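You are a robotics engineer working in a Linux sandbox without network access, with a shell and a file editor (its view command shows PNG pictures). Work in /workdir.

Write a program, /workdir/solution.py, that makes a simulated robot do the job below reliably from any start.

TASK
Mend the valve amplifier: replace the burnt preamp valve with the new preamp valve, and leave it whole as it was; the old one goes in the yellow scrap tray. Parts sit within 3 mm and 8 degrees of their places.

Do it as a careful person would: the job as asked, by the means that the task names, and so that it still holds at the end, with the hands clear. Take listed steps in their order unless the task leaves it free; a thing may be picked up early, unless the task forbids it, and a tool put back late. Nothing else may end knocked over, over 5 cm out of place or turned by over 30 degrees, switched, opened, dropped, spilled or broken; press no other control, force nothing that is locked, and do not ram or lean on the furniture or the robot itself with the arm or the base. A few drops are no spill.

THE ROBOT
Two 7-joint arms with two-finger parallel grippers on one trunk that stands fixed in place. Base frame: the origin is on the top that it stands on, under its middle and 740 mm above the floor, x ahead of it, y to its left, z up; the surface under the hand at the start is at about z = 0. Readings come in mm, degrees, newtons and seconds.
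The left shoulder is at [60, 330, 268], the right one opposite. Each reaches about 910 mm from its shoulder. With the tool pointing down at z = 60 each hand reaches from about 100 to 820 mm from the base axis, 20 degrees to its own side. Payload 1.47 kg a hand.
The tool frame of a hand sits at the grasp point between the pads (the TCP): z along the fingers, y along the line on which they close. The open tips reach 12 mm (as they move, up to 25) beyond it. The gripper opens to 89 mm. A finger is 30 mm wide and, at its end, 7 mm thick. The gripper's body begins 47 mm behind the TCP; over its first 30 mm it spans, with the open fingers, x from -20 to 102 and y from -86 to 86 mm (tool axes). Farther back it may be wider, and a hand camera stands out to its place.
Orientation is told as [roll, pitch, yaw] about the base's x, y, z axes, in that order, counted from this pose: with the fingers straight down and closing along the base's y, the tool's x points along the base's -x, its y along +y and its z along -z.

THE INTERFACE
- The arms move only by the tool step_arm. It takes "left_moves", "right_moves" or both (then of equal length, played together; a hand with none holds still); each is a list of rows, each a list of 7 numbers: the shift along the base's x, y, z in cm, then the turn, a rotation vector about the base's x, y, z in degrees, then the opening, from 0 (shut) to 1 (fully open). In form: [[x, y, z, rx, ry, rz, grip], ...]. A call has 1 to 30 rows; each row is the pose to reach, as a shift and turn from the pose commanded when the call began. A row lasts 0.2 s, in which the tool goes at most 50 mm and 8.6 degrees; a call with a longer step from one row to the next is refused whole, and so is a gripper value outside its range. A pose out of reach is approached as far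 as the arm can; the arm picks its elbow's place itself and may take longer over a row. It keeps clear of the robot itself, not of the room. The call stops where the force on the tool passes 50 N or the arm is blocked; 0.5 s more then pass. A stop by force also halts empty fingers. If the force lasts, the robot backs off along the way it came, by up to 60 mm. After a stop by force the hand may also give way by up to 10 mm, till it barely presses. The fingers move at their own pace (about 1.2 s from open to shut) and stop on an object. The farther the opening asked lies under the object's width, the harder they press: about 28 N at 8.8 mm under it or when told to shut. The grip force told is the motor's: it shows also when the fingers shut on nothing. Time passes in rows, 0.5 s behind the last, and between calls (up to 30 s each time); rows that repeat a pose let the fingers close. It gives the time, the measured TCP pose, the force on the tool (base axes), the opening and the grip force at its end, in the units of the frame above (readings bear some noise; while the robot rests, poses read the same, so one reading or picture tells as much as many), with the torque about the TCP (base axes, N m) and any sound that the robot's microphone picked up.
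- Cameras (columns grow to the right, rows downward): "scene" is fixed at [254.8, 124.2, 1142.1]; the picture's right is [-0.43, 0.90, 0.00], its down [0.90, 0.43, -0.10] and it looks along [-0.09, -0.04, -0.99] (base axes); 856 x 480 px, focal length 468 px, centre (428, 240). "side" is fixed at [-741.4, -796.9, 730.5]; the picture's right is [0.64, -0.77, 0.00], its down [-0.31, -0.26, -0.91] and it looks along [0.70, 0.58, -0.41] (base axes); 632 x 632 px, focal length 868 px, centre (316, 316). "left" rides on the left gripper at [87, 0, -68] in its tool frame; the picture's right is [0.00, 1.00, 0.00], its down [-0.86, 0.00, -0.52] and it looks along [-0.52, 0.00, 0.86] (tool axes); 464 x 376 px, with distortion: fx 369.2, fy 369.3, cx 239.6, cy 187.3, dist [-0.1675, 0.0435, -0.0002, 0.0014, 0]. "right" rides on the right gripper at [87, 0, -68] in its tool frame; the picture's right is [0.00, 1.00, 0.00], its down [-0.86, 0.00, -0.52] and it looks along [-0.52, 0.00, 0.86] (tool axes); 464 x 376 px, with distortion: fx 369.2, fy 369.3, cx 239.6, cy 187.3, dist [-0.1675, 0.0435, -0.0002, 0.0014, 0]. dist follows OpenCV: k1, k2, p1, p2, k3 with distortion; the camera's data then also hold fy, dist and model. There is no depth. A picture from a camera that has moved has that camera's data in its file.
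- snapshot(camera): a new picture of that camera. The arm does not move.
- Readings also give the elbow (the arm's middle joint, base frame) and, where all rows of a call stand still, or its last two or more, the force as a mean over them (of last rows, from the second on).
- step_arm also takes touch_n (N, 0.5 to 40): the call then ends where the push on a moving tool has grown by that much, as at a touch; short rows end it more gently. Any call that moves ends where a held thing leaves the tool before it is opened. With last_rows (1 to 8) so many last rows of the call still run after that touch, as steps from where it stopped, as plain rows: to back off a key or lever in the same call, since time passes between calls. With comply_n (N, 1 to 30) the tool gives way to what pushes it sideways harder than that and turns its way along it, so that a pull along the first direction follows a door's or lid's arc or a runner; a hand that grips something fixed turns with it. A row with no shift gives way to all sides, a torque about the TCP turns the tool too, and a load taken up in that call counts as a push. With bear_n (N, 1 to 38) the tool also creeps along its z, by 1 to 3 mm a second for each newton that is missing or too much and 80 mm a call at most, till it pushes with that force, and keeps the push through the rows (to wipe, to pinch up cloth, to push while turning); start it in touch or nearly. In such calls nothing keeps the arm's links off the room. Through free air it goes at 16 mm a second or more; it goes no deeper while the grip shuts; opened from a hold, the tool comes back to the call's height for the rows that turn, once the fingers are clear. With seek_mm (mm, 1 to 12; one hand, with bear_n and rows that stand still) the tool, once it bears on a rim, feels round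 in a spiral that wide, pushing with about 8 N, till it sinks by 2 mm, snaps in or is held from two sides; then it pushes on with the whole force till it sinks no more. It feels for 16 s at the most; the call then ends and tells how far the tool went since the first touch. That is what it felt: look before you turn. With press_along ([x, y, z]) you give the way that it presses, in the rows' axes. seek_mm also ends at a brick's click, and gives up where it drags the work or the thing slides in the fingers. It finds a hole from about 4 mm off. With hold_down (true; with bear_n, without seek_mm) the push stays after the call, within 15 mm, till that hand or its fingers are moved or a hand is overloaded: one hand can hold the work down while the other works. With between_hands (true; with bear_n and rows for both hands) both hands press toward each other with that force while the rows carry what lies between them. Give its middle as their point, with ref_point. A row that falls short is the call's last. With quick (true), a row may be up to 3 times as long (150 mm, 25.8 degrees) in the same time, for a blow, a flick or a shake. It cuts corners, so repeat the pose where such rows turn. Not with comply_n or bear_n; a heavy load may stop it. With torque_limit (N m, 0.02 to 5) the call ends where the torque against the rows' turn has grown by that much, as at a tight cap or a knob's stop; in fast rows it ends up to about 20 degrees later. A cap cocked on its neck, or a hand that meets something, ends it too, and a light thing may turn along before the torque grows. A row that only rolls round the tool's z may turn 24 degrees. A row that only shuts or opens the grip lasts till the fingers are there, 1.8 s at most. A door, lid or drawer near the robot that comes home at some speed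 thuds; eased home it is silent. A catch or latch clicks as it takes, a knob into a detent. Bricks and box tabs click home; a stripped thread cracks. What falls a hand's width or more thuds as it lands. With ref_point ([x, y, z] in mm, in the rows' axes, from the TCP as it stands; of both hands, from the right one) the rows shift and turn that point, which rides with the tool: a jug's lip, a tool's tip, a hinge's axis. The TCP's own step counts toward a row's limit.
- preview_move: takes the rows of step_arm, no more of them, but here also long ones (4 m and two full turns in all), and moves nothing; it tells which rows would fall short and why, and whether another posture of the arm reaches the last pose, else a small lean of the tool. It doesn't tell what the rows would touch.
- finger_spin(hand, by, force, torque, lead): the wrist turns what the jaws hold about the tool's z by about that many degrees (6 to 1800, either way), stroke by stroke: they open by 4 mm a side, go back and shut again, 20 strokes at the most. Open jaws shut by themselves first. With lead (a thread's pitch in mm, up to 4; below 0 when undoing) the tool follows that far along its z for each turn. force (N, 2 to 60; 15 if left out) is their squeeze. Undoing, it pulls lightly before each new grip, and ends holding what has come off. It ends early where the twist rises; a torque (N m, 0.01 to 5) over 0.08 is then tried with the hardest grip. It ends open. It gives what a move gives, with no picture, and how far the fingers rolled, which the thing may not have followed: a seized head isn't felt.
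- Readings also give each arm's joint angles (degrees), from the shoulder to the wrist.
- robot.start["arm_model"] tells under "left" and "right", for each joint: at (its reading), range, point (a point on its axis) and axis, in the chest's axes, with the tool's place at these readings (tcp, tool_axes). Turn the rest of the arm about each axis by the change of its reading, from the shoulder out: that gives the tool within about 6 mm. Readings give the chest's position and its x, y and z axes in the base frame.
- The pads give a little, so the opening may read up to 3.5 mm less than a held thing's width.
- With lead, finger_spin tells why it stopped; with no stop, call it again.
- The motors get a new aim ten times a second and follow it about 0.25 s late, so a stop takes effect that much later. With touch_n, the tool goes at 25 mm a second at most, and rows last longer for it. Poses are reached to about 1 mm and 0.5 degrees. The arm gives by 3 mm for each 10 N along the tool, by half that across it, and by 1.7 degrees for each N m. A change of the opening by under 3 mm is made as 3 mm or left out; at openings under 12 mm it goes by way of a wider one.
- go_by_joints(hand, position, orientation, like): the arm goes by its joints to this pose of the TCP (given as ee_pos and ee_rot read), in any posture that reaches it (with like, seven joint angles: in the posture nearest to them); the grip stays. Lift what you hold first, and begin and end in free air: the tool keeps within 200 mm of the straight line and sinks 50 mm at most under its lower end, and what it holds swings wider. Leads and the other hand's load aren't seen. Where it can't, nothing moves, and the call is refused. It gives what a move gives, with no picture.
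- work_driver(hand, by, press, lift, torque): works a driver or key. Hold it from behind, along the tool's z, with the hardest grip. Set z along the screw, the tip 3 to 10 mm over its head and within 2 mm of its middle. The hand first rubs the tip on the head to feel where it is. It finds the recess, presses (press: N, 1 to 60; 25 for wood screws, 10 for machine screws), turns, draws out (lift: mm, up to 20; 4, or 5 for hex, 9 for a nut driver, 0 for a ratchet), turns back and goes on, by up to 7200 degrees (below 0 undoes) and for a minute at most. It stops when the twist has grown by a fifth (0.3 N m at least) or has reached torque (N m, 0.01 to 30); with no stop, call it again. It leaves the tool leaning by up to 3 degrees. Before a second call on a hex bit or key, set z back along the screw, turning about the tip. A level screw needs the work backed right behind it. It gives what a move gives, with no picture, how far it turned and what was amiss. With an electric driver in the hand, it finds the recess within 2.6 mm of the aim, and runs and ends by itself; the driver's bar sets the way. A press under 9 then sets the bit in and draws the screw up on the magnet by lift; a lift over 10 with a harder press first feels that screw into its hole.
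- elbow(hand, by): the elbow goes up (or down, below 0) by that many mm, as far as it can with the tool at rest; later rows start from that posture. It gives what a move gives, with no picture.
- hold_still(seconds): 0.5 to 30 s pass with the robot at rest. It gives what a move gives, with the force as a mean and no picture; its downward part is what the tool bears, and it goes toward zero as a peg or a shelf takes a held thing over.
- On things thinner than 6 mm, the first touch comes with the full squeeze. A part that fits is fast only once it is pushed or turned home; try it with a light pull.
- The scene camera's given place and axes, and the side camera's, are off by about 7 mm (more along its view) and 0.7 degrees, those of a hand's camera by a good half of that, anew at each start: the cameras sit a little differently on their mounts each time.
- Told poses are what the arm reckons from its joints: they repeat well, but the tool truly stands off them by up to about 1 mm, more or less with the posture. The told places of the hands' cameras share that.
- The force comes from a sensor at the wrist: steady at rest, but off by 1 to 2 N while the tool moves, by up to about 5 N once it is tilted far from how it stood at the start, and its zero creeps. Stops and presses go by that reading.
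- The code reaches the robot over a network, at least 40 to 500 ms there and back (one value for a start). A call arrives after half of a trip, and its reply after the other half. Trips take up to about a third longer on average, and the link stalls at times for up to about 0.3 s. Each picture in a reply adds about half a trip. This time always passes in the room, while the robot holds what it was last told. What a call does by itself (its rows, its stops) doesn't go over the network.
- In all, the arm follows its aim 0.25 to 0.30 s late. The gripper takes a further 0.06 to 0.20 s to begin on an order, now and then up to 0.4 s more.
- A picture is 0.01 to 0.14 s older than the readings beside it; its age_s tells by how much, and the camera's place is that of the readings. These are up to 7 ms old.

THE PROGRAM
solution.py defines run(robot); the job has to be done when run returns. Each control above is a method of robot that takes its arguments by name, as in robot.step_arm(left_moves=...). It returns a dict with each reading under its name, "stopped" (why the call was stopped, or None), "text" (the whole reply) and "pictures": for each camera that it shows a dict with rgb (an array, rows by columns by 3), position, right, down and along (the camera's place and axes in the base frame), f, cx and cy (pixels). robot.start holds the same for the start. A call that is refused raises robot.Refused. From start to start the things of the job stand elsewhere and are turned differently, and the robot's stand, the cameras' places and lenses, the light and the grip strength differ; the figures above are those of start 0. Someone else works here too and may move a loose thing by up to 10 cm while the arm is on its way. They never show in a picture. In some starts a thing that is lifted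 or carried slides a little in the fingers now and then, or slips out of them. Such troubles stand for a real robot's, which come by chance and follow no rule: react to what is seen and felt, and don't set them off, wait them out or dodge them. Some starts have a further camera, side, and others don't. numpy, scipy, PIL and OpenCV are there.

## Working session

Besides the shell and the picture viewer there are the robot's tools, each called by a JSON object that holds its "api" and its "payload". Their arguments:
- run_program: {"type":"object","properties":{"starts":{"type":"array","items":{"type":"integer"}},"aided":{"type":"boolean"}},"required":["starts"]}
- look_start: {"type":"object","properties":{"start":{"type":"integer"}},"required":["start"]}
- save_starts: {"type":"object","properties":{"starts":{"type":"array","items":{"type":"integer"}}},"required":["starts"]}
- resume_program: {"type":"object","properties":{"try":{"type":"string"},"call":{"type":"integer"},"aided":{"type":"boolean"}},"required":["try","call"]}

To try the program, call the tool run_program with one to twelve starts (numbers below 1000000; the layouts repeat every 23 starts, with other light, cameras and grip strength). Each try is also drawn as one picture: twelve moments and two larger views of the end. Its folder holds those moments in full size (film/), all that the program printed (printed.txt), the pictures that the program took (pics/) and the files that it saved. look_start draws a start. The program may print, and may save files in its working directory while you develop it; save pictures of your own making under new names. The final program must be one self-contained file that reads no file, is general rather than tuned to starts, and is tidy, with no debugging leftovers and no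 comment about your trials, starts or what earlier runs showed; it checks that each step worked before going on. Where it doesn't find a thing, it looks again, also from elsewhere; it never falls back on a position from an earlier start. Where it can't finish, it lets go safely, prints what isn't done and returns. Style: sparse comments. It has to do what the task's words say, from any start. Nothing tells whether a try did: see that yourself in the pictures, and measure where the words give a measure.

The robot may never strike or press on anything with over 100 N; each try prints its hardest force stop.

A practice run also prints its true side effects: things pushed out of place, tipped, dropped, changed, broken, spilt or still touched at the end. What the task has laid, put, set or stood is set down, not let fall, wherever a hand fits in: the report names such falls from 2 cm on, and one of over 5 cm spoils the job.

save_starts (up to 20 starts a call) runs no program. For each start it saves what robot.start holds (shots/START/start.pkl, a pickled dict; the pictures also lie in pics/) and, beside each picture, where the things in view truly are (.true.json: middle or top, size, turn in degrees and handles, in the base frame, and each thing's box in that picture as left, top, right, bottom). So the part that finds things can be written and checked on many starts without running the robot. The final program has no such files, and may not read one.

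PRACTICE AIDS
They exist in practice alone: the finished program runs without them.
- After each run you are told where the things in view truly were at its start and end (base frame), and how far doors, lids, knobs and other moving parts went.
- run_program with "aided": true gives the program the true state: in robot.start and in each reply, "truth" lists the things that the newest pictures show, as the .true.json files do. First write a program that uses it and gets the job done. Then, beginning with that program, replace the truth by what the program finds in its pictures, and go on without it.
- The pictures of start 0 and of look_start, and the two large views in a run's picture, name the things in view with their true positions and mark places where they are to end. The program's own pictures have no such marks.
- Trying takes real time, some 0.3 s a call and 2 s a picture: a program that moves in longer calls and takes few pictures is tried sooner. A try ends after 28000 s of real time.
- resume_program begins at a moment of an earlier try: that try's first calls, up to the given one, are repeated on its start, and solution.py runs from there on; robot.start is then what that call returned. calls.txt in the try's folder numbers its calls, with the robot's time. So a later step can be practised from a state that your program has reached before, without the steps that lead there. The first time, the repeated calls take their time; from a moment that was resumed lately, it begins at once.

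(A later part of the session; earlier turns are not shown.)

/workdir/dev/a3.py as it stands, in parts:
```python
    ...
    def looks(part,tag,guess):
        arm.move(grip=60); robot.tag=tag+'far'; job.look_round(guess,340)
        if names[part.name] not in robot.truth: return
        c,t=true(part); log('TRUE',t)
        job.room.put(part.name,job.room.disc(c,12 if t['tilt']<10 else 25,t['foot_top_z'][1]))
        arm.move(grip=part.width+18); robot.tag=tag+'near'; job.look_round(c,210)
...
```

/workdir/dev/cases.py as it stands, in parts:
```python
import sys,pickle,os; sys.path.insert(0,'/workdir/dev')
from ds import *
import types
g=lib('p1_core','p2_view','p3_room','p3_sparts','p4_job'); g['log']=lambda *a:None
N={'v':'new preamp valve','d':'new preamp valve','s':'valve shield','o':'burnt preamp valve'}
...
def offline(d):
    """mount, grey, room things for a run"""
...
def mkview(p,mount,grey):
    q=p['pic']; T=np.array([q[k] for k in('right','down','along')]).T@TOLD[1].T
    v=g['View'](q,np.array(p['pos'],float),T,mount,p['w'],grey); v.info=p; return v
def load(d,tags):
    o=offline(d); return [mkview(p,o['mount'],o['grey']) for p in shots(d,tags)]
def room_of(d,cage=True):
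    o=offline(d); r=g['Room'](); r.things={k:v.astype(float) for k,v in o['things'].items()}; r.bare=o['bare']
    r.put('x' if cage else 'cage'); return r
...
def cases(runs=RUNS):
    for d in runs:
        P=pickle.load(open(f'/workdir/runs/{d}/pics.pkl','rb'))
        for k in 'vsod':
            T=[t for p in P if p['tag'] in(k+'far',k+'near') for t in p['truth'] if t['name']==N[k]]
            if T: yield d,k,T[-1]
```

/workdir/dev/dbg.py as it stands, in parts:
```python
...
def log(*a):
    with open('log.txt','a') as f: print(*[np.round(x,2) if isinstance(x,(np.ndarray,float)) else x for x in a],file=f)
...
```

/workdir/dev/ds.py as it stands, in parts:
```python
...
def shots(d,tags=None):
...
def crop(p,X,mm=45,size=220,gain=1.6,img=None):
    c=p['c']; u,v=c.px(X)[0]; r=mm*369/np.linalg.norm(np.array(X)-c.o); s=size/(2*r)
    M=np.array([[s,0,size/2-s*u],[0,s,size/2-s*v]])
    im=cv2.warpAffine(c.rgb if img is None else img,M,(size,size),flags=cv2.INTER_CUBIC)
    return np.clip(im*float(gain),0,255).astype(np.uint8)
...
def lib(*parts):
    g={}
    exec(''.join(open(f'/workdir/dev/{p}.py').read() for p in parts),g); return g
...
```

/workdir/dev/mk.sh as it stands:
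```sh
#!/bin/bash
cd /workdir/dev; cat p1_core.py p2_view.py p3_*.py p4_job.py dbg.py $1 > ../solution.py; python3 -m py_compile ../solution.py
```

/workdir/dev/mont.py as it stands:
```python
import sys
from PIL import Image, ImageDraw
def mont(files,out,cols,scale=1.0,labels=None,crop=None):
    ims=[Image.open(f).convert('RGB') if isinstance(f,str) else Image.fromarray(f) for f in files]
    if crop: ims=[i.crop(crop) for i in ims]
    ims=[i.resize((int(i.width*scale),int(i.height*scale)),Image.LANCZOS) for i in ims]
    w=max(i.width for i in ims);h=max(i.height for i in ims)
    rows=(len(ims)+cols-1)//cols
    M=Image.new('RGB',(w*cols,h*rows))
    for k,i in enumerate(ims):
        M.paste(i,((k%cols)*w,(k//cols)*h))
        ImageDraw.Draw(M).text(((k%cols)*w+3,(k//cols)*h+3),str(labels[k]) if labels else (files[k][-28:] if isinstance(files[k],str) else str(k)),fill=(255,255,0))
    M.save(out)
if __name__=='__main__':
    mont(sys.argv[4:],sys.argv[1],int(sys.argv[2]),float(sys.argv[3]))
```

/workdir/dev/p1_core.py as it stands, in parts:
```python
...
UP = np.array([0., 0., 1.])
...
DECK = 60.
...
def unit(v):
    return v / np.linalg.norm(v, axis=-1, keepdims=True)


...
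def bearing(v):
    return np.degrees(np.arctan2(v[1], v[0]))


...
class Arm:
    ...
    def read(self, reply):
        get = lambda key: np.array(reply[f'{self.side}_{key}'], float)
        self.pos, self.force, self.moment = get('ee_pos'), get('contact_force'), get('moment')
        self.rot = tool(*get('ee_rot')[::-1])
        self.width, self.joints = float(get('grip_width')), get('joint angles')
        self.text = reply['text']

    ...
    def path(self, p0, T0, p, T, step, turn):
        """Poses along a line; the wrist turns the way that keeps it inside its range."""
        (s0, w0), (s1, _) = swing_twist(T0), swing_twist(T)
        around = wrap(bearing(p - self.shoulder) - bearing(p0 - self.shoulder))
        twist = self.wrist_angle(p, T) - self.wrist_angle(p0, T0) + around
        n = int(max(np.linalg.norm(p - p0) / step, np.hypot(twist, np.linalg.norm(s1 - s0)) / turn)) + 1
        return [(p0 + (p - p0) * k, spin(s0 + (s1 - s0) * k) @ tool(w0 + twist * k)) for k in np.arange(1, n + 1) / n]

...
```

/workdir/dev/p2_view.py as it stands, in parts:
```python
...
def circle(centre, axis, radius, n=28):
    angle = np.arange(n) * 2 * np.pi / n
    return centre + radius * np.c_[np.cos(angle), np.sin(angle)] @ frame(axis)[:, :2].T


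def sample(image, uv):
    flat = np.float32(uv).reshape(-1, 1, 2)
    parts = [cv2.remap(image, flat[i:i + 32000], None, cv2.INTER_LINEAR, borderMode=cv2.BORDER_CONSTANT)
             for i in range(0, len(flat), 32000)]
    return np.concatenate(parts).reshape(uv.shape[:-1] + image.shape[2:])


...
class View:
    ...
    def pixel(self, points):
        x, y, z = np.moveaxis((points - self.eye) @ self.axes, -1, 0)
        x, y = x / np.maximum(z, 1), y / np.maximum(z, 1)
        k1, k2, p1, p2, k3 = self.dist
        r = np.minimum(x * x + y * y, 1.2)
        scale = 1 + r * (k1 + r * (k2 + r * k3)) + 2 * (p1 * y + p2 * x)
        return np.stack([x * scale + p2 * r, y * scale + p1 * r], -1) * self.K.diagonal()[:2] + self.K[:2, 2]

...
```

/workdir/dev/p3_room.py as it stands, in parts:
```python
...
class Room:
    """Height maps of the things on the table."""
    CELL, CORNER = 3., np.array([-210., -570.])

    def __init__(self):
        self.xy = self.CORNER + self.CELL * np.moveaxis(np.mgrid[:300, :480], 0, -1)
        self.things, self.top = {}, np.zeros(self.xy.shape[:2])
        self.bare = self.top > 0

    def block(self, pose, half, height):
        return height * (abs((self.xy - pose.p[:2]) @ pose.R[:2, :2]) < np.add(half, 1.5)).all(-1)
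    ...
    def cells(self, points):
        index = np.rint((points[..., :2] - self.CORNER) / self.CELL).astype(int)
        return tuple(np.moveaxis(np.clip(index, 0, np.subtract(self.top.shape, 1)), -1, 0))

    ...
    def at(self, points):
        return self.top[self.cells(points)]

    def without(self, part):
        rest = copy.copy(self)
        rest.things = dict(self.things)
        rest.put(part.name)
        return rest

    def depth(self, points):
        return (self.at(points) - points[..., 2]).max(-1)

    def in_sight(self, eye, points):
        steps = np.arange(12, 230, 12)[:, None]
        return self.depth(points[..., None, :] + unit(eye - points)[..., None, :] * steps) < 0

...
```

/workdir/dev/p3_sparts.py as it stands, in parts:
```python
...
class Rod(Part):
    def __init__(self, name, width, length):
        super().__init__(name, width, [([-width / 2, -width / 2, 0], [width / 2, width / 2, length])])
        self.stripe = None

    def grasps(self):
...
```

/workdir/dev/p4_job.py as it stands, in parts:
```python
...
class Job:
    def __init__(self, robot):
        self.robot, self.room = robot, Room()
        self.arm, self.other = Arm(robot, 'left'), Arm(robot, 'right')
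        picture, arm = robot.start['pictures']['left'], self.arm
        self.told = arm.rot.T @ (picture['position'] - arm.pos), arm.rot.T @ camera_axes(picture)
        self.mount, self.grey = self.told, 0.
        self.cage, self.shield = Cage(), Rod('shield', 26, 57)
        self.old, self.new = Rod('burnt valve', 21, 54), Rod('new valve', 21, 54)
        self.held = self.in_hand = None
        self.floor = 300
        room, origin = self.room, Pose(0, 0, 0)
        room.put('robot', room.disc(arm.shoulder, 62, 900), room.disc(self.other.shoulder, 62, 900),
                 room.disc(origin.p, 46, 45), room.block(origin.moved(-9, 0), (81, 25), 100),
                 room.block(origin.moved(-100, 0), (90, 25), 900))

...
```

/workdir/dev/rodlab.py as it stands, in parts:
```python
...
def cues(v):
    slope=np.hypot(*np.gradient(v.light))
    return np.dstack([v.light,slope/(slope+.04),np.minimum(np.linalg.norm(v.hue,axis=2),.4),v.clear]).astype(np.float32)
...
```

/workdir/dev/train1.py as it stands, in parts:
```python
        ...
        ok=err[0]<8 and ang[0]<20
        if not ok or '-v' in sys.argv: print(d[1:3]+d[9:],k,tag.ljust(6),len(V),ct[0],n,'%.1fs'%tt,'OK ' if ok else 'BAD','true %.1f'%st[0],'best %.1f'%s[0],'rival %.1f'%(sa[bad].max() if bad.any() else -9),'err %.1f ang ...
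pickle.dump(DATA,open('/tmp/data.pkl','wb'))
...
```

View /tmp/m1.png

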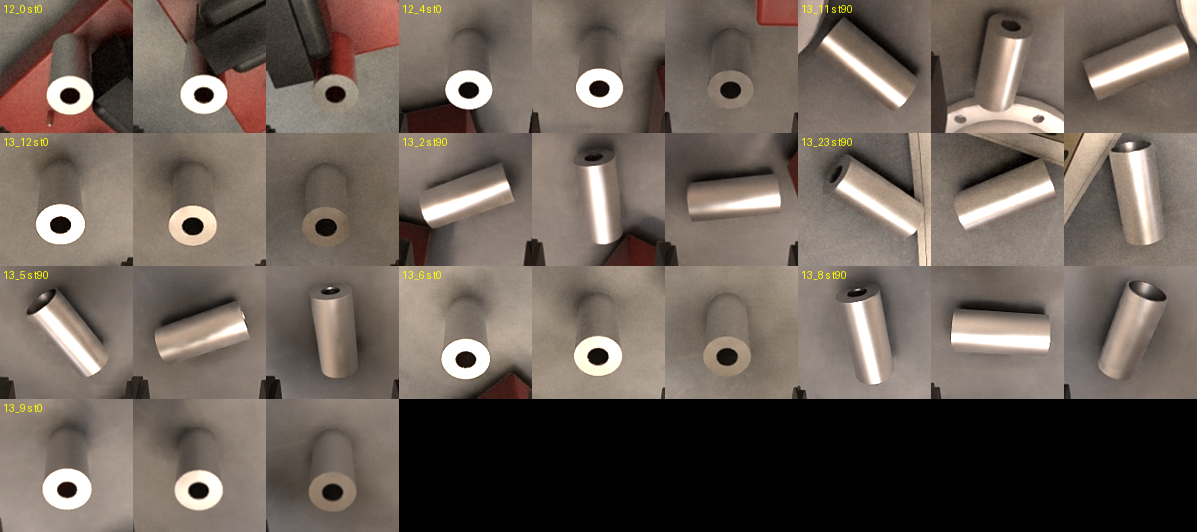

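```bash
cd /workdir/dev && cat > p3_tfind.py <<'E'


class Finder:
    """Scores guesses at a rod's pose by how its shape shows in some views.

    A guess is a row: x and y of the top of the shank, the level that the rod rests on, its bearing and its tilt."""

    def __init__(self, rod, views, room, near):
        self.rod, self.views, self.room, self.near = rod, views, room.without(rod), near
        self.props = ndimage.maximum_filter(self.room.top, 9)
        self.cues, self.bustle = [], []
        for view in views:
            scale = view.K[0, 0] / np.linalg.norm(view.eye - near)
            light = cv2.GaussianBlur(view.light, (0, 0), np.sqrt(max((.7 * scale) ** 2 - .5, .1)))
            slope = np.hypot(*np.gradient(light)) * scale
            self.cues.append(np.float32(np.dstack([light, slope / (slope + .045), view.hue])))
            plain = np.maximum(1 - np.linalg.norm(view.hue, axis=-1) / .4, 0)
            self.bustle.append(cv2.GaussianBlur(np.float32(self.cues[-1][..., 1] * plain), (0, 0), 7 * scale))

    def poses(self, guesses):
        rod = self.rod
        x, y, level, yaw, tilt = guesses.T
        cos, sin, yaw = np.cos(np.radians(tilt)), np.sin(np.radians(tilt)), np.radians(yaw)
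        rise = np.max([rod.top * cos + rod.base * sin, rod.shank * cos + rod.width / 2 * sin], 0)
        return np.c_[x, y, level + rise], np.c_[sin * np.cos(yaw), sin * np.sin(yaw), cos]

    def traits(self, view, cues, heads, axes):
        radius, shank, dome = self.rod.width / 2, self.rod.shank, self.rod.domed
        rays = unit(view.eye - heads)
        facing = (axes * rays).sum(1, keepdims=True)
        across = unit(np.cross(axes, rays) + 1e-6)
        head, foot, right, ahead = (view.pixel(heads + offset) @ [[1], [1j]] for offset in
                                    (0, -shank * axes, radius * across, radius * np.cross(rays, across)))
        shrink = 1 / (1 + facing * shank / np.linalg.norm(view.eye - heads, axis=1, keepdims=True)) - 1

        def probe(down, x, y, image=cues):
            """The cues at a share of the way down the shank, and x, y radii to its side and toward its head."""
            z = head + (foot - head) * down + (1 + shrink * down) * ((right - head) * x + (ahead - head) * y)
            return sample(image, np.stack([z.real, z.imag], -1))

        def rims(gap):
            x, y = np.cos(np.linspace(.45, 2.7, 5)), np.sin(np.linspace(.45, 2.7, 5))
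            return dict(side=probe(np.repeat([.1, .37, .63, .9], 2), np.tile([1, -1], 4) * (1 + gap), 0),
                        head=probe(0, x * (1 + gap), y * (np.maximum(abs(facing), dome) + gap)),
                        foot=probe(1, x * (1 + gap), -y * (abs(facing) + gap)), neck=probe(0, x * .85, -y * (facing + gap)))

        def front(down, x, depth=1., shift=0.):
            return probe(down, x, shift - facing * np.sqrt(depth ** 2 - x ** 2))

        def end(down, size):
            return probe(down, size * around[0], size * around[1] * abs(facing))[..., 0]

        inner, outer, three = rims(-.26), rims(.28), np.array([-.45, 0, .45])
        around = np.cos(np.arange(6) * np.pi / 3), np.sin(np.arange(6) * np.pi / 3)
        cap = probe(0, .38 * around[0], .38 * around[1] + .25 * dome * (1 - abs(facing)))
        body = front(np.repeat([.25, .5, .7], 3), np.tile(three, 3))
        outside = np.concatenate([outer['side'], outer['head'], outer['foot']], 1)
        ground = np.median(outside[..., 0], 1)[:, None]
        found = dict(busy_cap=np.c_[cap[..., 1], inner['head'][..., 1]], busy_body=body[..., 1], busy_ground=outside[..., 1],
                     tint=np.minimum(np.linalg.norm(np.concatenate([cap, body], 1)[..., 2:], axis=-1) / .4, 1),
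                     cap=np.tanh((cap[..., 0] - ground) / .4), band=np.tanh((body[:, :3, 0] - ground) / .4),
                     core=np.tanh((body[:, 3:, 0] - ground) / .4))
        for name in inner:
            change = outer[name] - inner[name]
            found['dark_' + name] = np.tanh(change[..., 0] / .25)
            found['sharp_' + name] = np.tanh(abs(change[..., 0]) / .25 + abs(change[..., 2:]).sum(-1) / .25)
        sideways = np.clip(2.5 - 3 * abs(facing), 0, 1)
        if dome:
            rings = [front(np.repeat([.11, .84], 3), np.tile(three, 2), .86, shift)[..., 0] for shift in (0, -.2, .2)]
            pip = probe(-.37, np.array([0, -.42, .42]), 0)[..., 0]
            red = probe(np.repeat([.6, .8], 11), np.tile(np.linspace(-1.25, 1.25, 11), 2), 0)[..., 2].reshape(-1, 2, 11).mean(1)
            found.update(rings=np.tanh((rings[0] - (rings[1] + rings[2]) / 2) / .08),
                         pip=np.tanh((pip[:, 1:].min(1, keepdims=True) - pip[:, :1]) / .15) * sideways,
                         pins=probe(1.13, three, 0)[..., 1] * sideways,
                         stripe=np.tanh((red[:, 1:-1] - np.maximum(red[:, 2:], red[:, :-2])).max(1, keepdims=True) / .15))
        else:
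            found.update(hole=np.tanh((end(0, .72) - end(0, .15) - .2) / .4) * np.clip(3 * facing - .3, 0, 1),
                         mouth=np.tanh((end(1, 1.1) - end(1, .65)) / .3) * np.clip(-3 * facing - .3, 0, 1),
                         streak=np.tanh((body[..., 0].reshape(-1, 3, 3).max(2) - inner['side'][..., 0].mean(1)[:, None]) / .5))
        seen = probe(np.array([0, 0, 0, 1]), np.array([-1, 0, 1, 0]), np.array([0, 1, 0, 0]), view.clear).min(1) > .5
        return {name: values.mean(1) for name, values in found.items()}, seen & self.room.in_sight(view.eye, heads + 4 * UP)

    def mean_traits(self, guesses):
        found = [self.traits(view, cues, *self.poses(guesses)) for view, cues in zip(self.views, self.cues)]
        count = sum(seen for _, seen in found)
        return {name: sum(traits[name] * seen for traits, seen in found) / np.maximum(count, 1) for name in found[0][0]}, count

    def score(self, guesses):
        traits, count = self.mean_traits(guesses)
        heads, axes = self.poses(guesses)
        level, tilt = guesses[:, 2], guesses[:, 4]
        score = np.where(tilt == 0, *(sum(weight * traits.get(name, 1) for name, weight in looks.items()) for looks in self.rod.looks))
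        sunk = self.room.depth(heads[:, None] - axes[:, None] * self.rod.shank * [[0], [.5], [1]]) + 2
        unpropped = (tilt < 32) | (self.props[self.room.cells(heads)] < level + 8)
        return (np.minimum(score, score * np.sqrt(count / len(self.views))) - 9 * (count == 0)
                - np.clip(sunk / 6, 0, 5) - (tilt % 90 > 0) * (.7 + 4 * unpropped))

    def seeds(self, radius):
        xy = self.room.xy[np.linalg.norm(self.room.xy - self.near[:2], axis=-1) < radius]
        top, seeds = self.room.at(xy), []
        places = np.r_[np.c_[xy, 0 * top][top < 30], np.c_[xy, top][np.isin(top, self.room.SHELVES)]]
        for tilt, turns in ((0, 1), (45, 10), (72, 14), (90, 20)):
            guesses = np.c_[places, np.full((len(places), 2), [0, tilt])]
            heads = self.poses(guesses)[0]
            seen = [sample(view.clear, view.pixel(heads)) * self.room.in_sight(view.eye, heads + 4 * UP) for view in self.views]
            busy = sum(sample(image, view.pixel(heads)) * share for view, image, share in zip(self.views, self.bustle, seen))
            best = np.argsort(-busy / np.maximum(sum(seen), 1))[:900]
            seeds += [guesses[best] + [0, 0, 0, yaw, 0] for yaw in np.arange(turns) * 360 / turns]
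        return np.concatenate(seeds)

    def refine(self, guesses, rounds=6, step=2.):
        """The best guesses after some rounds of trying out their neighbours, and their scores."""
        random = np.random.default_rng(0)
        for i in range(rounds):
            guesses = guesses[:max(120 >> i, 6)]
            nudges = random.normal(size=(len(guesses), 40, 5)) * [1, 1, 0, 4, 4] * step * .7 ** i
            nudges[:, 0] = 0
            nudges[..., 4] *= guesses[:, 4:] % 90 > 0
            tried = guesses[:, None] + nudges
            scores = self.score(tried.reshape(-1, 5)).reshape(len(guesses), -1)
            order = np.argsort(-scores.max(1))
            guesses, scores = tried[order, scores.argmax(1)[order]], scores.max(1)[order]
        return guesses, scores

    def search(self, radius):
        seeds = self.seeds(radius)
        return self.refine(seeds[np.argsort(-self.score(seeds))])
E
python3 - <<'E'
import re
s=open('p3_sparts.py').read()
s=s.replace('''    def __init__(self, name, width, length):
        super().__init__(name, width, [([-width / 2, -width / 2, 0], [width / 2, width / 2, length])])
        self.stripe = None
''','''    def __init__(self, name, domed):
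        self.domed, self.looks, self.stripe = domed, LOOKS[name], None
        width, length, self.top, self.shank, self.base = (21, 54, 39.5, 32, 6) if domed else (26, 57, 57, 57, 13)
        super().__init__(name, width, [([-width / 2, -width / 2, 0], [width / 2, width / 2, length])])
''')
open('p3_sparts.py','w').write(s)
s=open('p4_job.py').read()
s=s.replace("Rod('shield', 26, 57)","Rod('shield', False)").replace("Rod('burnt valve', 21, 54), Rod('new valve', 21, 54)","Rod('burnt valve', True), Rod('new valve', True)")
open('p4_job.py','w').write(s)
s=open('p3_room.py').read()
s=s.replace("CELL, CORNER = 3., np.array([-210., -570.])","CELL, CORNER, SHELVES = 3., np.array([-210., -570.]), (4, 12, DECK)")
open('p3_room.py','w').write(s)
s=open('cases.py').read()
s=s.replace("lib('p1_core','p2_view','p3_room','p3_sparts','p4_job')","lib('p1_core','p1_looks','p2_view','p3_room','p3_sparts','p3_tfind','p4_job')")
open('cases.py','w').write(s)
s=open('mk.sh').read().replace('p1_core.py','p1_*.py'); open('mk.sh','w').write(s)
E
cat > p1_looks.py <<'E'


LOOKS = {
    'new valve': (dict(dark_head=2, sharp_side=4, sharp_head=5.6, sharp_foot=4.6, sharp_neck=3.3, busy_cap=4, busy_body=1.4, busy_ground=-3.6, tint=-4.4, bias=-17.5),
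                  dict(dark_head=2, dark_side=2, sharp_side=2, sharp_head=2, busy_cap=3, rings=4, pip=2, pins=2, stripe=2, busy_ground=-3.6, tint=-4.4, bias=-9)),
    'burnt valve': (dict(dark_side=.9, dark_head=-3.2, dark_neck=-2.9, sharp_side=2.8, sharp_head=1.4, sharp_foot=2.5, sharp_neck=1.2, cap=.9, band=-3.1, bias=-15),
                    dict(dark_side=.9, dark_head=-3.2, dark_neck=-2.9, sharp_side=2.8, sharp_head=1.4, sharp_foot=2.5, sharp_neck=1.2, cap=.9, band=-3.1, bias=-15)),
    'shield': (dict(dark_head=-1.8, sharp_head=2, sharp_neck=1.1, tint=-1.4, hole=5, bias=-6),
               dict(dark_side=-1.5, dark_head=-1.8, sharp_side=2.1, sharp_foot=3.6, busy_body=-1, tint=-1.4, hole=2.6, mouth=2, streak=2, bias=-7.6))}
E
cat > train2.py <<'E'
import sys,time; sys.path.insert(0,'/workdir/dev')
from cases import *
from labels import *
globals().update({k:v for k,v in g.items() if k not in('log',)})
from scipy.optimize import minimize
np.set_printoptions(precision=2,suppress=True,linewidth=220)
rng=np.random.default_rng(1)
ROD={'v':('new valve',True),'d':('new valve',True),'o':('burnt valve',True),'s':('shield',False)}
def true_X(f,H,A):
    X=np.array([[H[0],H[1],0,bearing(A),round(np.degrees(np.arccos(np.clip(A[2],-1,1))))]],float)
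    if X[0,4]>85: X[0,4]=90
    if X[0,4]<5: X[0,4]=0
    X[0,2]=H[2]-f.poses(X)[0][0,2]
    if abs(X[0,2])<3: X[0,2]=0
    return X
def write(L):
    out='\n\nLOOKS = {\n'
    for n,two in L.items():
        out+=f"    '{n}': ("+(',\n'+' '*(len(n)+9)).join('dict('+', '.join(f'{a}={b:g}' for a,b in w.items())+')' for w in two)+'),\n'
    open('/workdir/dev/p1_looks.py','w').write(out[:-2]+'}\n')
def mine(kinds,verbose,only=None):
  for case in all_cases():
    d,k,t,key=case['d'],case['k'],case['t'],case['key']
    kk='v' if k=='d' else k
    if kk not in kinds or (only and only not in key): continue
    rod=Rod(*ROD[k]); H,A=true_pose(case)
    f_=f'/tmp/data_{kk}.pkl'; DATA=DD.setdefault(kk,pickle.load(open(f_,'rb')) if os.path.exists(f_) else {})
    for tag,V,room in view_sets(case):
        t0=time.time(); far='far' in tag
        f=Finder(rod,V,room,H+rng.normal(0,25 if far else 4,3)*[1,1,0])
        S=f.seeds(150 if far else 60); S=S[np.argsort(-f.score(S))]
        X,s=f.refine(S); tt=time.time()-t0
        Xa=np.r_[X,f.refine(S,1,1.5)[0],f.refine(S[S[:,4]==0],3)[0],f.refine(S[S[:,4]>0],3)[0]]
        Xt0=true_X(f,H,A)
        if Xt0[0,4]==90:
            fl=Xt0.copy(); fl[0,:2]=(H-A*(2*rod.top-rod.length))[:2]; fl[0,3]+=180; Xa=np.r_[Xa,f.refine(fl.repeat(3,0),4,1.5)[0]]
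        sa=f.score(Xa); F,cnt=f.mean_traits(Xa); Hs,As=f.poses(Xa)
        mid=lambda H,A:H-A*(rod.top-rod.length/2)
        err=np.linalg.norm(mid(Hs,As)-mid(H,A),axis=1); ang=np.degrees(np.arccos(np.clip(As@A,-1,1)))
        bad=((err>13)|(ang>40))&(cnt>0)
        Xt,st=f.refine(Xt0.repeat(4,0),4,.6); Ft,ct=f.mean_traits(Xt[:1]); names=list(F)
        M=np.array([F[n] for n in names]).T; pen=sa-np.where(Xa[:,4]==0,*(sum(w*F.get(n,1) for n,w in l.items()) for l in rod.looks))
        D=DATA.setdefault((key,tag),dict(neg=np.zeros((0,len(names)+2)))); D['names']=names
        D['pos']=np.r_[[Ft[n][0] for n in names],Xt[0,4]==0] if ct[0]>0 and not case.get('hard') else None
        new=np.c_[M,Xa[:,4]==0,np.minimum(pen,0)*(pen<-.6)][bad][np.argsort(-sa[bad])]
        D['neg']=np.r_[D['neg'],new[new[:,-2]==0][:30],new[new[:,-2]==1][:20]][-250:]
        ok=err[0]<6 and ang[0]<15; riv=sa[bad].max() if bad.any() else -9
        if not ok or verbose or st[0]<0 or riv>st[0]-1: print(key,tag.ljust(5),'t%d'%Xt0[0,4],len(V),ct[0],'%.1fs'%tt,'OK ' if ok else 'BAD','true %.1f'%st[0],'best %.1f'%s[0],'rival %.1f'%riv,'err %.1f ang %.0f'%(err[0],ang[0]),X[0].round() if not ok else '',flush=True)
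  for kk in DD: pickle.dump(DD[kk],open(f'/tmp/data_{kk}.pkl','wb'))
def solve(kinds):
  for kk in kinds:
    D=list(pickle.load(open(f'/tmp/data_{kk}.pkl','rb')).values()); names=D[0]['names']; two=[]
    for up in (1,0):
        P=np.array([v['pos'][:-1] for v in D if v['pos'] is not None and v['pos'][-1]==up]).reshape(-1,len(names))
        N_=[v['neg'][v['neg'][:,-2]==up] for v in D]; N_=[n for n in N_ if len(n)]
        Nf=np.concatenate(N_); idx=np.repeat(np.arange(len(N_)),[len(n) for n in N_]); k=len(P)/len(N_)
        def loss(w):
            zp=P@w[:-1]+w[-1]; z=Nf[:,:-2]@w[:-1]+w[-1]+Nf[:,-1]
            e=np.exp(np.minimum(2*z,60)); S=np.bincount(idx,e)+1e-30; zz=np.log(S)/2
            l=np.logaddexp(0,1-zp).sum()+np.logaddexp(0,zz).sum()*k**.5+.05*(w[:-1]**2).sum()+.25*np.sqrt(w[:-1]**2+.003).sum()
            gp=-1/(1+np.exp(zp-1)); gn=(k**.5/(1+np.exp(-zz)))[idx]*e/S[idx]
            return l,np.r_[P.T@gp+Nf[:,:-2].T@gn+.1*w[:-1]+.25*w[:-1]/np.sqrt(w[:-1]**2+.003),gp.sum()+gn.sum()]
        w=minimize(loss,np.zeros(len(names)+1),jac=True).x
        small=abs(w[:-1])<.3; w[-1]+=P.mean(0)[small]@w[:-1][small]
        two.append({**{n:round(x,1) for n,x,sm in zip(names,w,small) if not sm},'bias':round(w[-1],1)})
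        print(kk,'up' if up else 'lying',len(P),{a:float(b) for a,b in two[-1].items()})
    L=lib('p1_looks')['LOOKS']; L[ROD[kk][0]]=tuple(two); write(L); LOOKS[ROD[kk][0]]=tuple(two)
DD={}
if __name__=='__main__':
    import io,contextlib
    n=int(sys.argv[2])
    for i in range(n):
        with contextlib.redirect_stdout(io.StringIO() if i<n-1 else sys.stdout): mine(sys.argv[1],'-v' in sys.argv,([a[2:] for a in sys.argv if a.startswith('-k')]+[None])[0])
        if '-n' not in sys.argv:
            with contextlib.redirect_stdout(io.StringIO() if i<n-1 else sys.stdout): solve(sys.argv[1])
E
cat > labels.py <<'E'
from cases import *
FLIP={'13_12o','13_2d','13_23d','13_5s','13_8o','14_42v'}
HARD={'12_4d'}
def all_cases():
    for d,k,t in cases():
        key=f'{d[1:3]}_{d[9:]}{k}'
        yield dict(d=d,k=k,t=t,key=key,hard=key in HARD,sets={x:[p['n'] for p in pickle.load(open(f'/workdir/runs/{d}/pics.pkl','rb')) if p['tag']==k+x] for x in('far','near')})
def true_pose(c):
    t=c['t']; top,L=(57,57) if c['k']=='s' else (39.5,54)
    p=np.array(t['centre']); y=np.radians(t['yaw']+90+180*(c['key'] in FLIP)); ti=np.radians(t['tilt'])
    a=np.array([np.cos(y)*np.sin(ti),np.sin(y)*np.sin(ti),np.cos(ti)])
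    if t['tilt']<5: p[2]=t['foot_top_z'][0]+L/2
    return p+a*(top-L/2),a
def view_sets(c):
    d=c['d']; room=room_of(d,cage=c['k']=='v'); o=offline(d); S=shots(d)
    for tag,ns in c['sets'].items():
        V=[mkview(p,o['mount'],o['grey']) for p in S if p['n'] in ns]
        if V: yield tag,V,room
E
cat > /tmp/show1.py <<'E'
import sys; sys.path.insert(0,'/workdir/dev')
from labels import *
ims=[];labs=[]
for c in all_cases():
    if c['t']['tilt']<10 or c['k'] not in sys.argv[1] or (len(sys.argv)>2 and c['key']<sys.argv[2]): continue
    H,A=true_pose(c)
    sets=list(view_sets(c)); V=sets[-1][1][:3]
    for v in V:
        im=v.info['pic']['rgb'].copy(); cv2.circle(im,tuple(np.int32(v.pixel(H+A*(22 if c['k']!='s' else 8)))),3,(0,255,0),-1)
        ims.append(crop(v.info,H-A*(12 if c['k']!='s' else 28),48,133,1.5,im))
    ims+=[np.zeros((133,133,3),np.uint8)]*(3-len(V)); labs+=[c['key'],'','']
mont(ims,'/tmp/m1.png',9,1,labs)
E
cp /tmp/show1.py signs.py; OMP_NUM_THREADS=1 python3 signs.py so
```

```text
(no output)
```

View /tmp/m1.png

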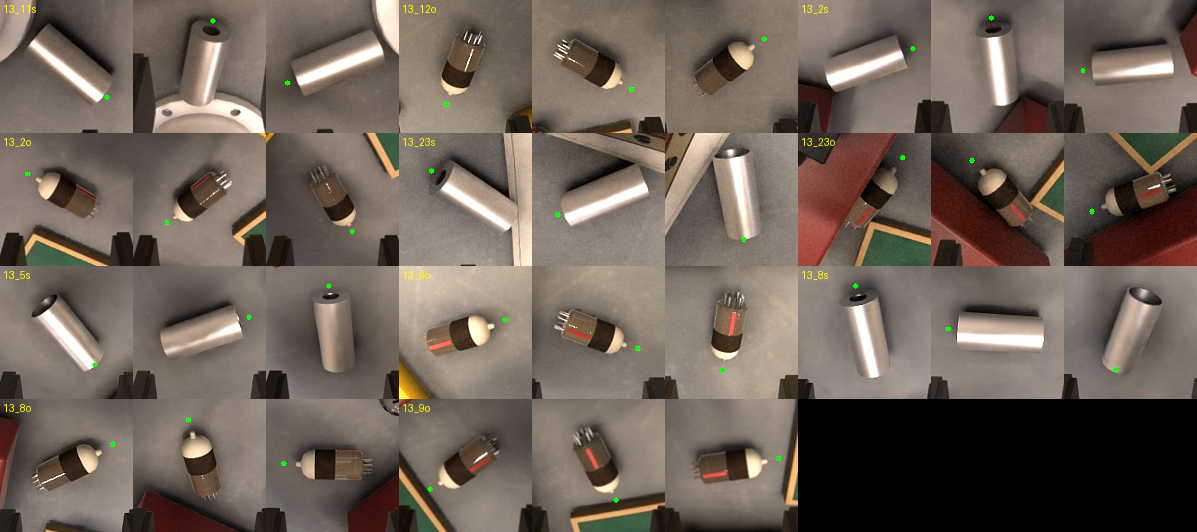

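```bash
cd /workdir/dev && export OMP_NUM_THREADS=1 && rm -f /tmp/data_*.pkl && (timeout 570 python3 train2.py v 2 > /tmp/tv.txt 2>&1 & timeout 570 python3 train2.py os 3 > /tmp/to.txt 2>&1; wait); cut -c1-330 /tmp/tv.txt /tmp/to.txt
```

```text
10_5v near  t42 3 3 2.8s BAD true 2.2 best 2.9 rival 0.1 err 0.9 ang 15 [ 113. -131.    0.   81.   42.]
11_18v far   t90 3 3 3.4s OK  true 1.1 best 2.6 rival 0.6 err 3.4 ang 1 
12_4d far   t90 1 0 0.9s BAD true -22.9 best 0.5 rival 0.5 err 16.3 ang 113 [ 87. -73.   0. 109.  40.]
13_12d far   t90 3 3 3.0s OK  true 1.7 best 2.5 rival 1.4 err 2.5 ang 2 
13_12d near  t90 3 3 2.8s OK  true 1.7 best 1.7 rival 1.1 err 1.5 ang 7 
13_2d far   t90 3 3 2.9s OK  true 1.2 best 1.6 rival 0.3 err 2.1 ang 2 
13_2d near  t90 3 3 2.4s OK  true 1.0 best 1.3 rival 0.3 err 1.7 ang 7 
13_5v far   t42 2 2 1.8s BAD true 2.7 best 3.7 rival 2.8 err 7.4 ang 27 [ 107. -128.    0.  106.   69.]
13_5v near  t42 3 2 2.6s OK  true 2.5 best 2.9 rival 2.4 err 0.6 ang 12 
13_8d far   t90 3 3 2.6s BAD true -0.3 best 0.5 rival 0.5 err 82.7 ang 79 [ 236. -120.   60.  275.   90.]
13_8d near  t90 3 3 2.5s BAD true 1.3 best -0.7 rival -0.7 err 6.6 ang 138 [219. -22.  60. 132.  90.]
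13_9v far   t0 2 2 1.8s OK  true 2.6 best 2.6 rival 1.8 err 2.2 ang 0 
14_40v far   t0 3 3 2.5s OK  true -0.2 best -0.2 rival -1.5 err 2.2 ang 0 
14_41v near  t90 3 3 2.6s OK  true -0.1 best 0.3 rival -2.3 err 2.4 ang 0 
14_51v far   t42 3 3 2.6s BAD true 0.5 best 0.5 rival -0.3 err 6.5 ang 23 [ 109. -126.    0.   99.   65.]
v up 34 {'busy_cap': 3.5, 'busy_body': 0.8, 'busy_ground': -2.7, 'tint': -5.8, 'band': -1.6, 'core': 0.5, 'dark_side': -0.4, 'sharp_side': 2.7, 'dark_head': 4.0, 'sharp_head': 4.3, 'dark_foot': -3.4, 'sharp_foot': 4.4, 'dark_neck': 1.3, 'sharp_neck': 3.9, 'bias': -17.8}
v lying 22 {'busy_cap': 3.4, 'busy_ground': -0.6, 'tint': -3.5, 'cap': 0.8, 'dark_side': -1.9, 'dark_head': 3.3, 'sharp_head': 4.8, 'dark_foot': 0.7, 'sharp_foot': 3.1, 'sharp_neck': 0.5, 'rings': 6.0, 'pip': 0.9, 'stripe': 2.8, 'bias': -16.1}
12_0o far   t0 3 3 2.3s BAD true 2.1 best -0.9 rival -0.9 err 174.3 ang 90 [ 79.  10.   0. 102.  90.]
12_0o near  t0 3 3 2.2s BAD true 1.6 best -2.7 rival -2.7 err 46.9 ang 0 [186. -57.  60.   6.   0.]
13_11s far   t90 3 2 2.3s OK  true 0.0 best 0.0 rival -0.5 err 2.1 ang 0 
13_23s far   t90 3 2 2.6s BAD true -0.8 best -0.3 rival -0.3 err 1.3 ang 179 [366. 225.   0. 292.  90.]
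13_23s near  t90 3 3 2.2s OK  true 0.5 best 0.5 rival -0.4 err 1.3 ang 0 
13_5s far   t90 3 3 2.7s OK  true 0.7 best 0.7 rival -0.2 err 1.6 ang 1 
13_8s far   t90 3 3 2.3s BAD true -0.7 best 0.2 rival 0.2 err 1.6 ang 179 [225. 225.   0. 250.  90.]
o up 4 {'tint': 0.6, 'cap': 2.4, 'band': -1.8, 'core': -0.5, 'sharp_side': 1.2, 'dark_head': -2.9, 'sharp_head': 0.7, 'sharp_foot': 1.7, 'dark_neck': -2.0, 'bias': -10.9}
o lying 12 {'cap': 1.5, 'band': -4.2, 'dark_side': 1.8, 'sharp_side': 1.4, 'dark_head': -3.3, 'sharp_head': 0.8, 'sharp_foot': 0.5, 'dark_neck': -2.5, 'sharp_neck': 0.6, 'rings': -1.0, 'pip': -0.6, 'pins': 1.5, 'stripe': 2.3, 'bias': -14.7}
s up 10 {'dark_head': -3.1, 'sharp_head': 0.5, 'dark_neck': -3.3, 'sharp_neck': 0.6, 'hole': 4.6, 'streak': -0.5, 'bias': -8.0}
s lying 10 {'busy_body': 0.5, 'tint': -0.7, 'band': 0.7, 'dark_side': -3.7, 'sharp_side': 0.5, 'dark_foot': -1.3, 'sharp_foot': 1.7, 'dark_neck': 2.0, 'sharp_neck': 0.4, 'hole': 3.7, 'mouth': 1.1, 'streak': 2.3, 'bias': -9.7}
```

```bash
cd /workdir/dev && cat > /tmp/show3.py <<'E'
import sys; sys.path.insert(0,'/workdir/dev')
from ds import *
ims=[];labs=[]
for d in ['008_start1','009_start3','009_start10','009_start16']:
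    P=shots(d,['newgrip','newup','insert','pushed','seated'])
    P=P[1:]
    for p in P[:1]+P[2:]:
        im=np.clip(p['pic']['rgb'][110:330,140:340]*1.5,0,255).astype(np.uint8)
        ims.append(im); labs.append(d[9:]+p['tag'])
    print(len(P))
mont(ims,'/tmp/m1.png',6,1,labs)
E
python3 /tmp/show3.py
```

```text
7
7
7
7
```

View /tmp/m1.png

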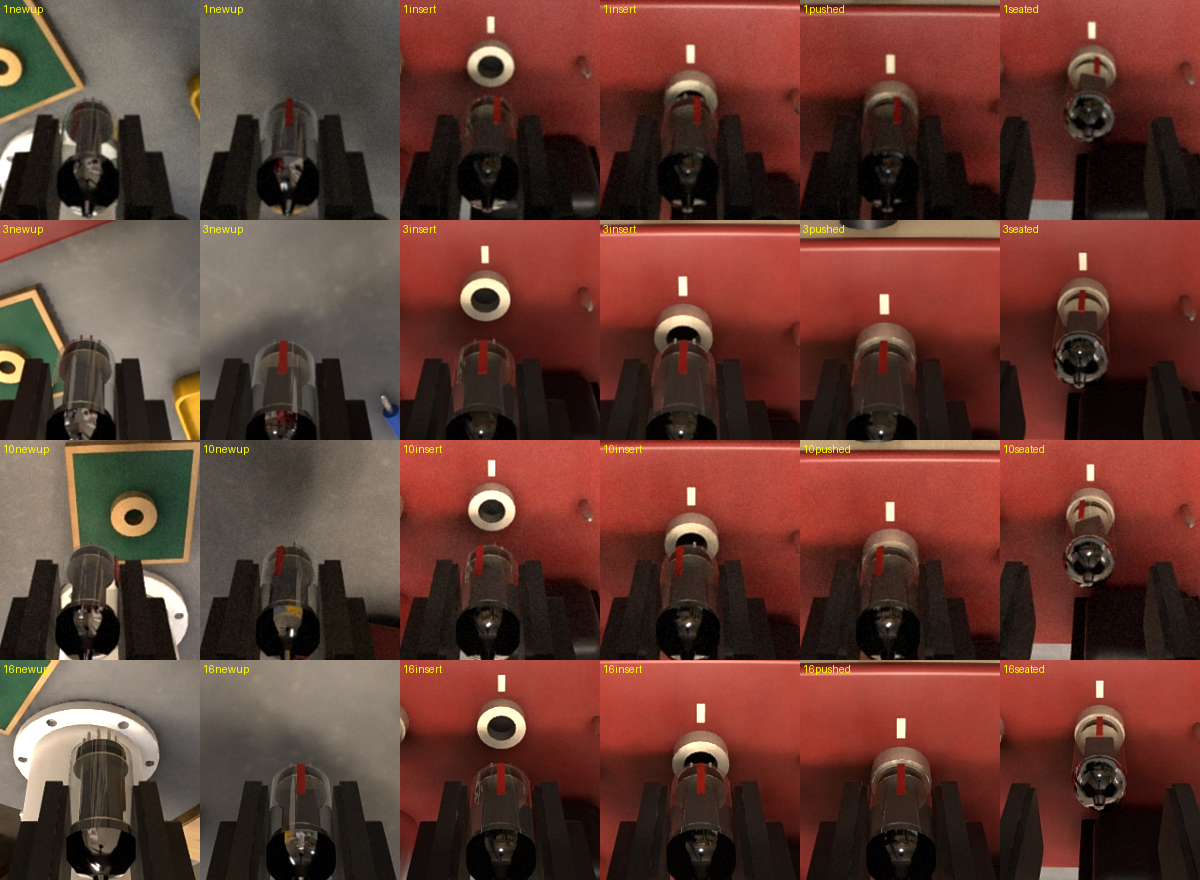

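```bash
cd /workdir/dev && cat > /tmp/show3.py <<'E'
import sys; sys.path.insert(0,'/workdir/dev')
from ds import *
ims=[];labs=[]
for d in ['013_start2','013_start6','013_start9']:
    P=shots(d,['cageover','cagegrip','cageup','shieldover','shieldgrip'])
    for p in P:
        im=np.clip(p['pic']['rgb']*1.5,0,255).astype(np.uint8)
        ims.append(im); labs.append(d[9:]+p['tag'])
mont(ims,'/tmp/m1.png',5,.62,labs)
E
python3 /tmp/show3.py
```

```text
(no output)
```

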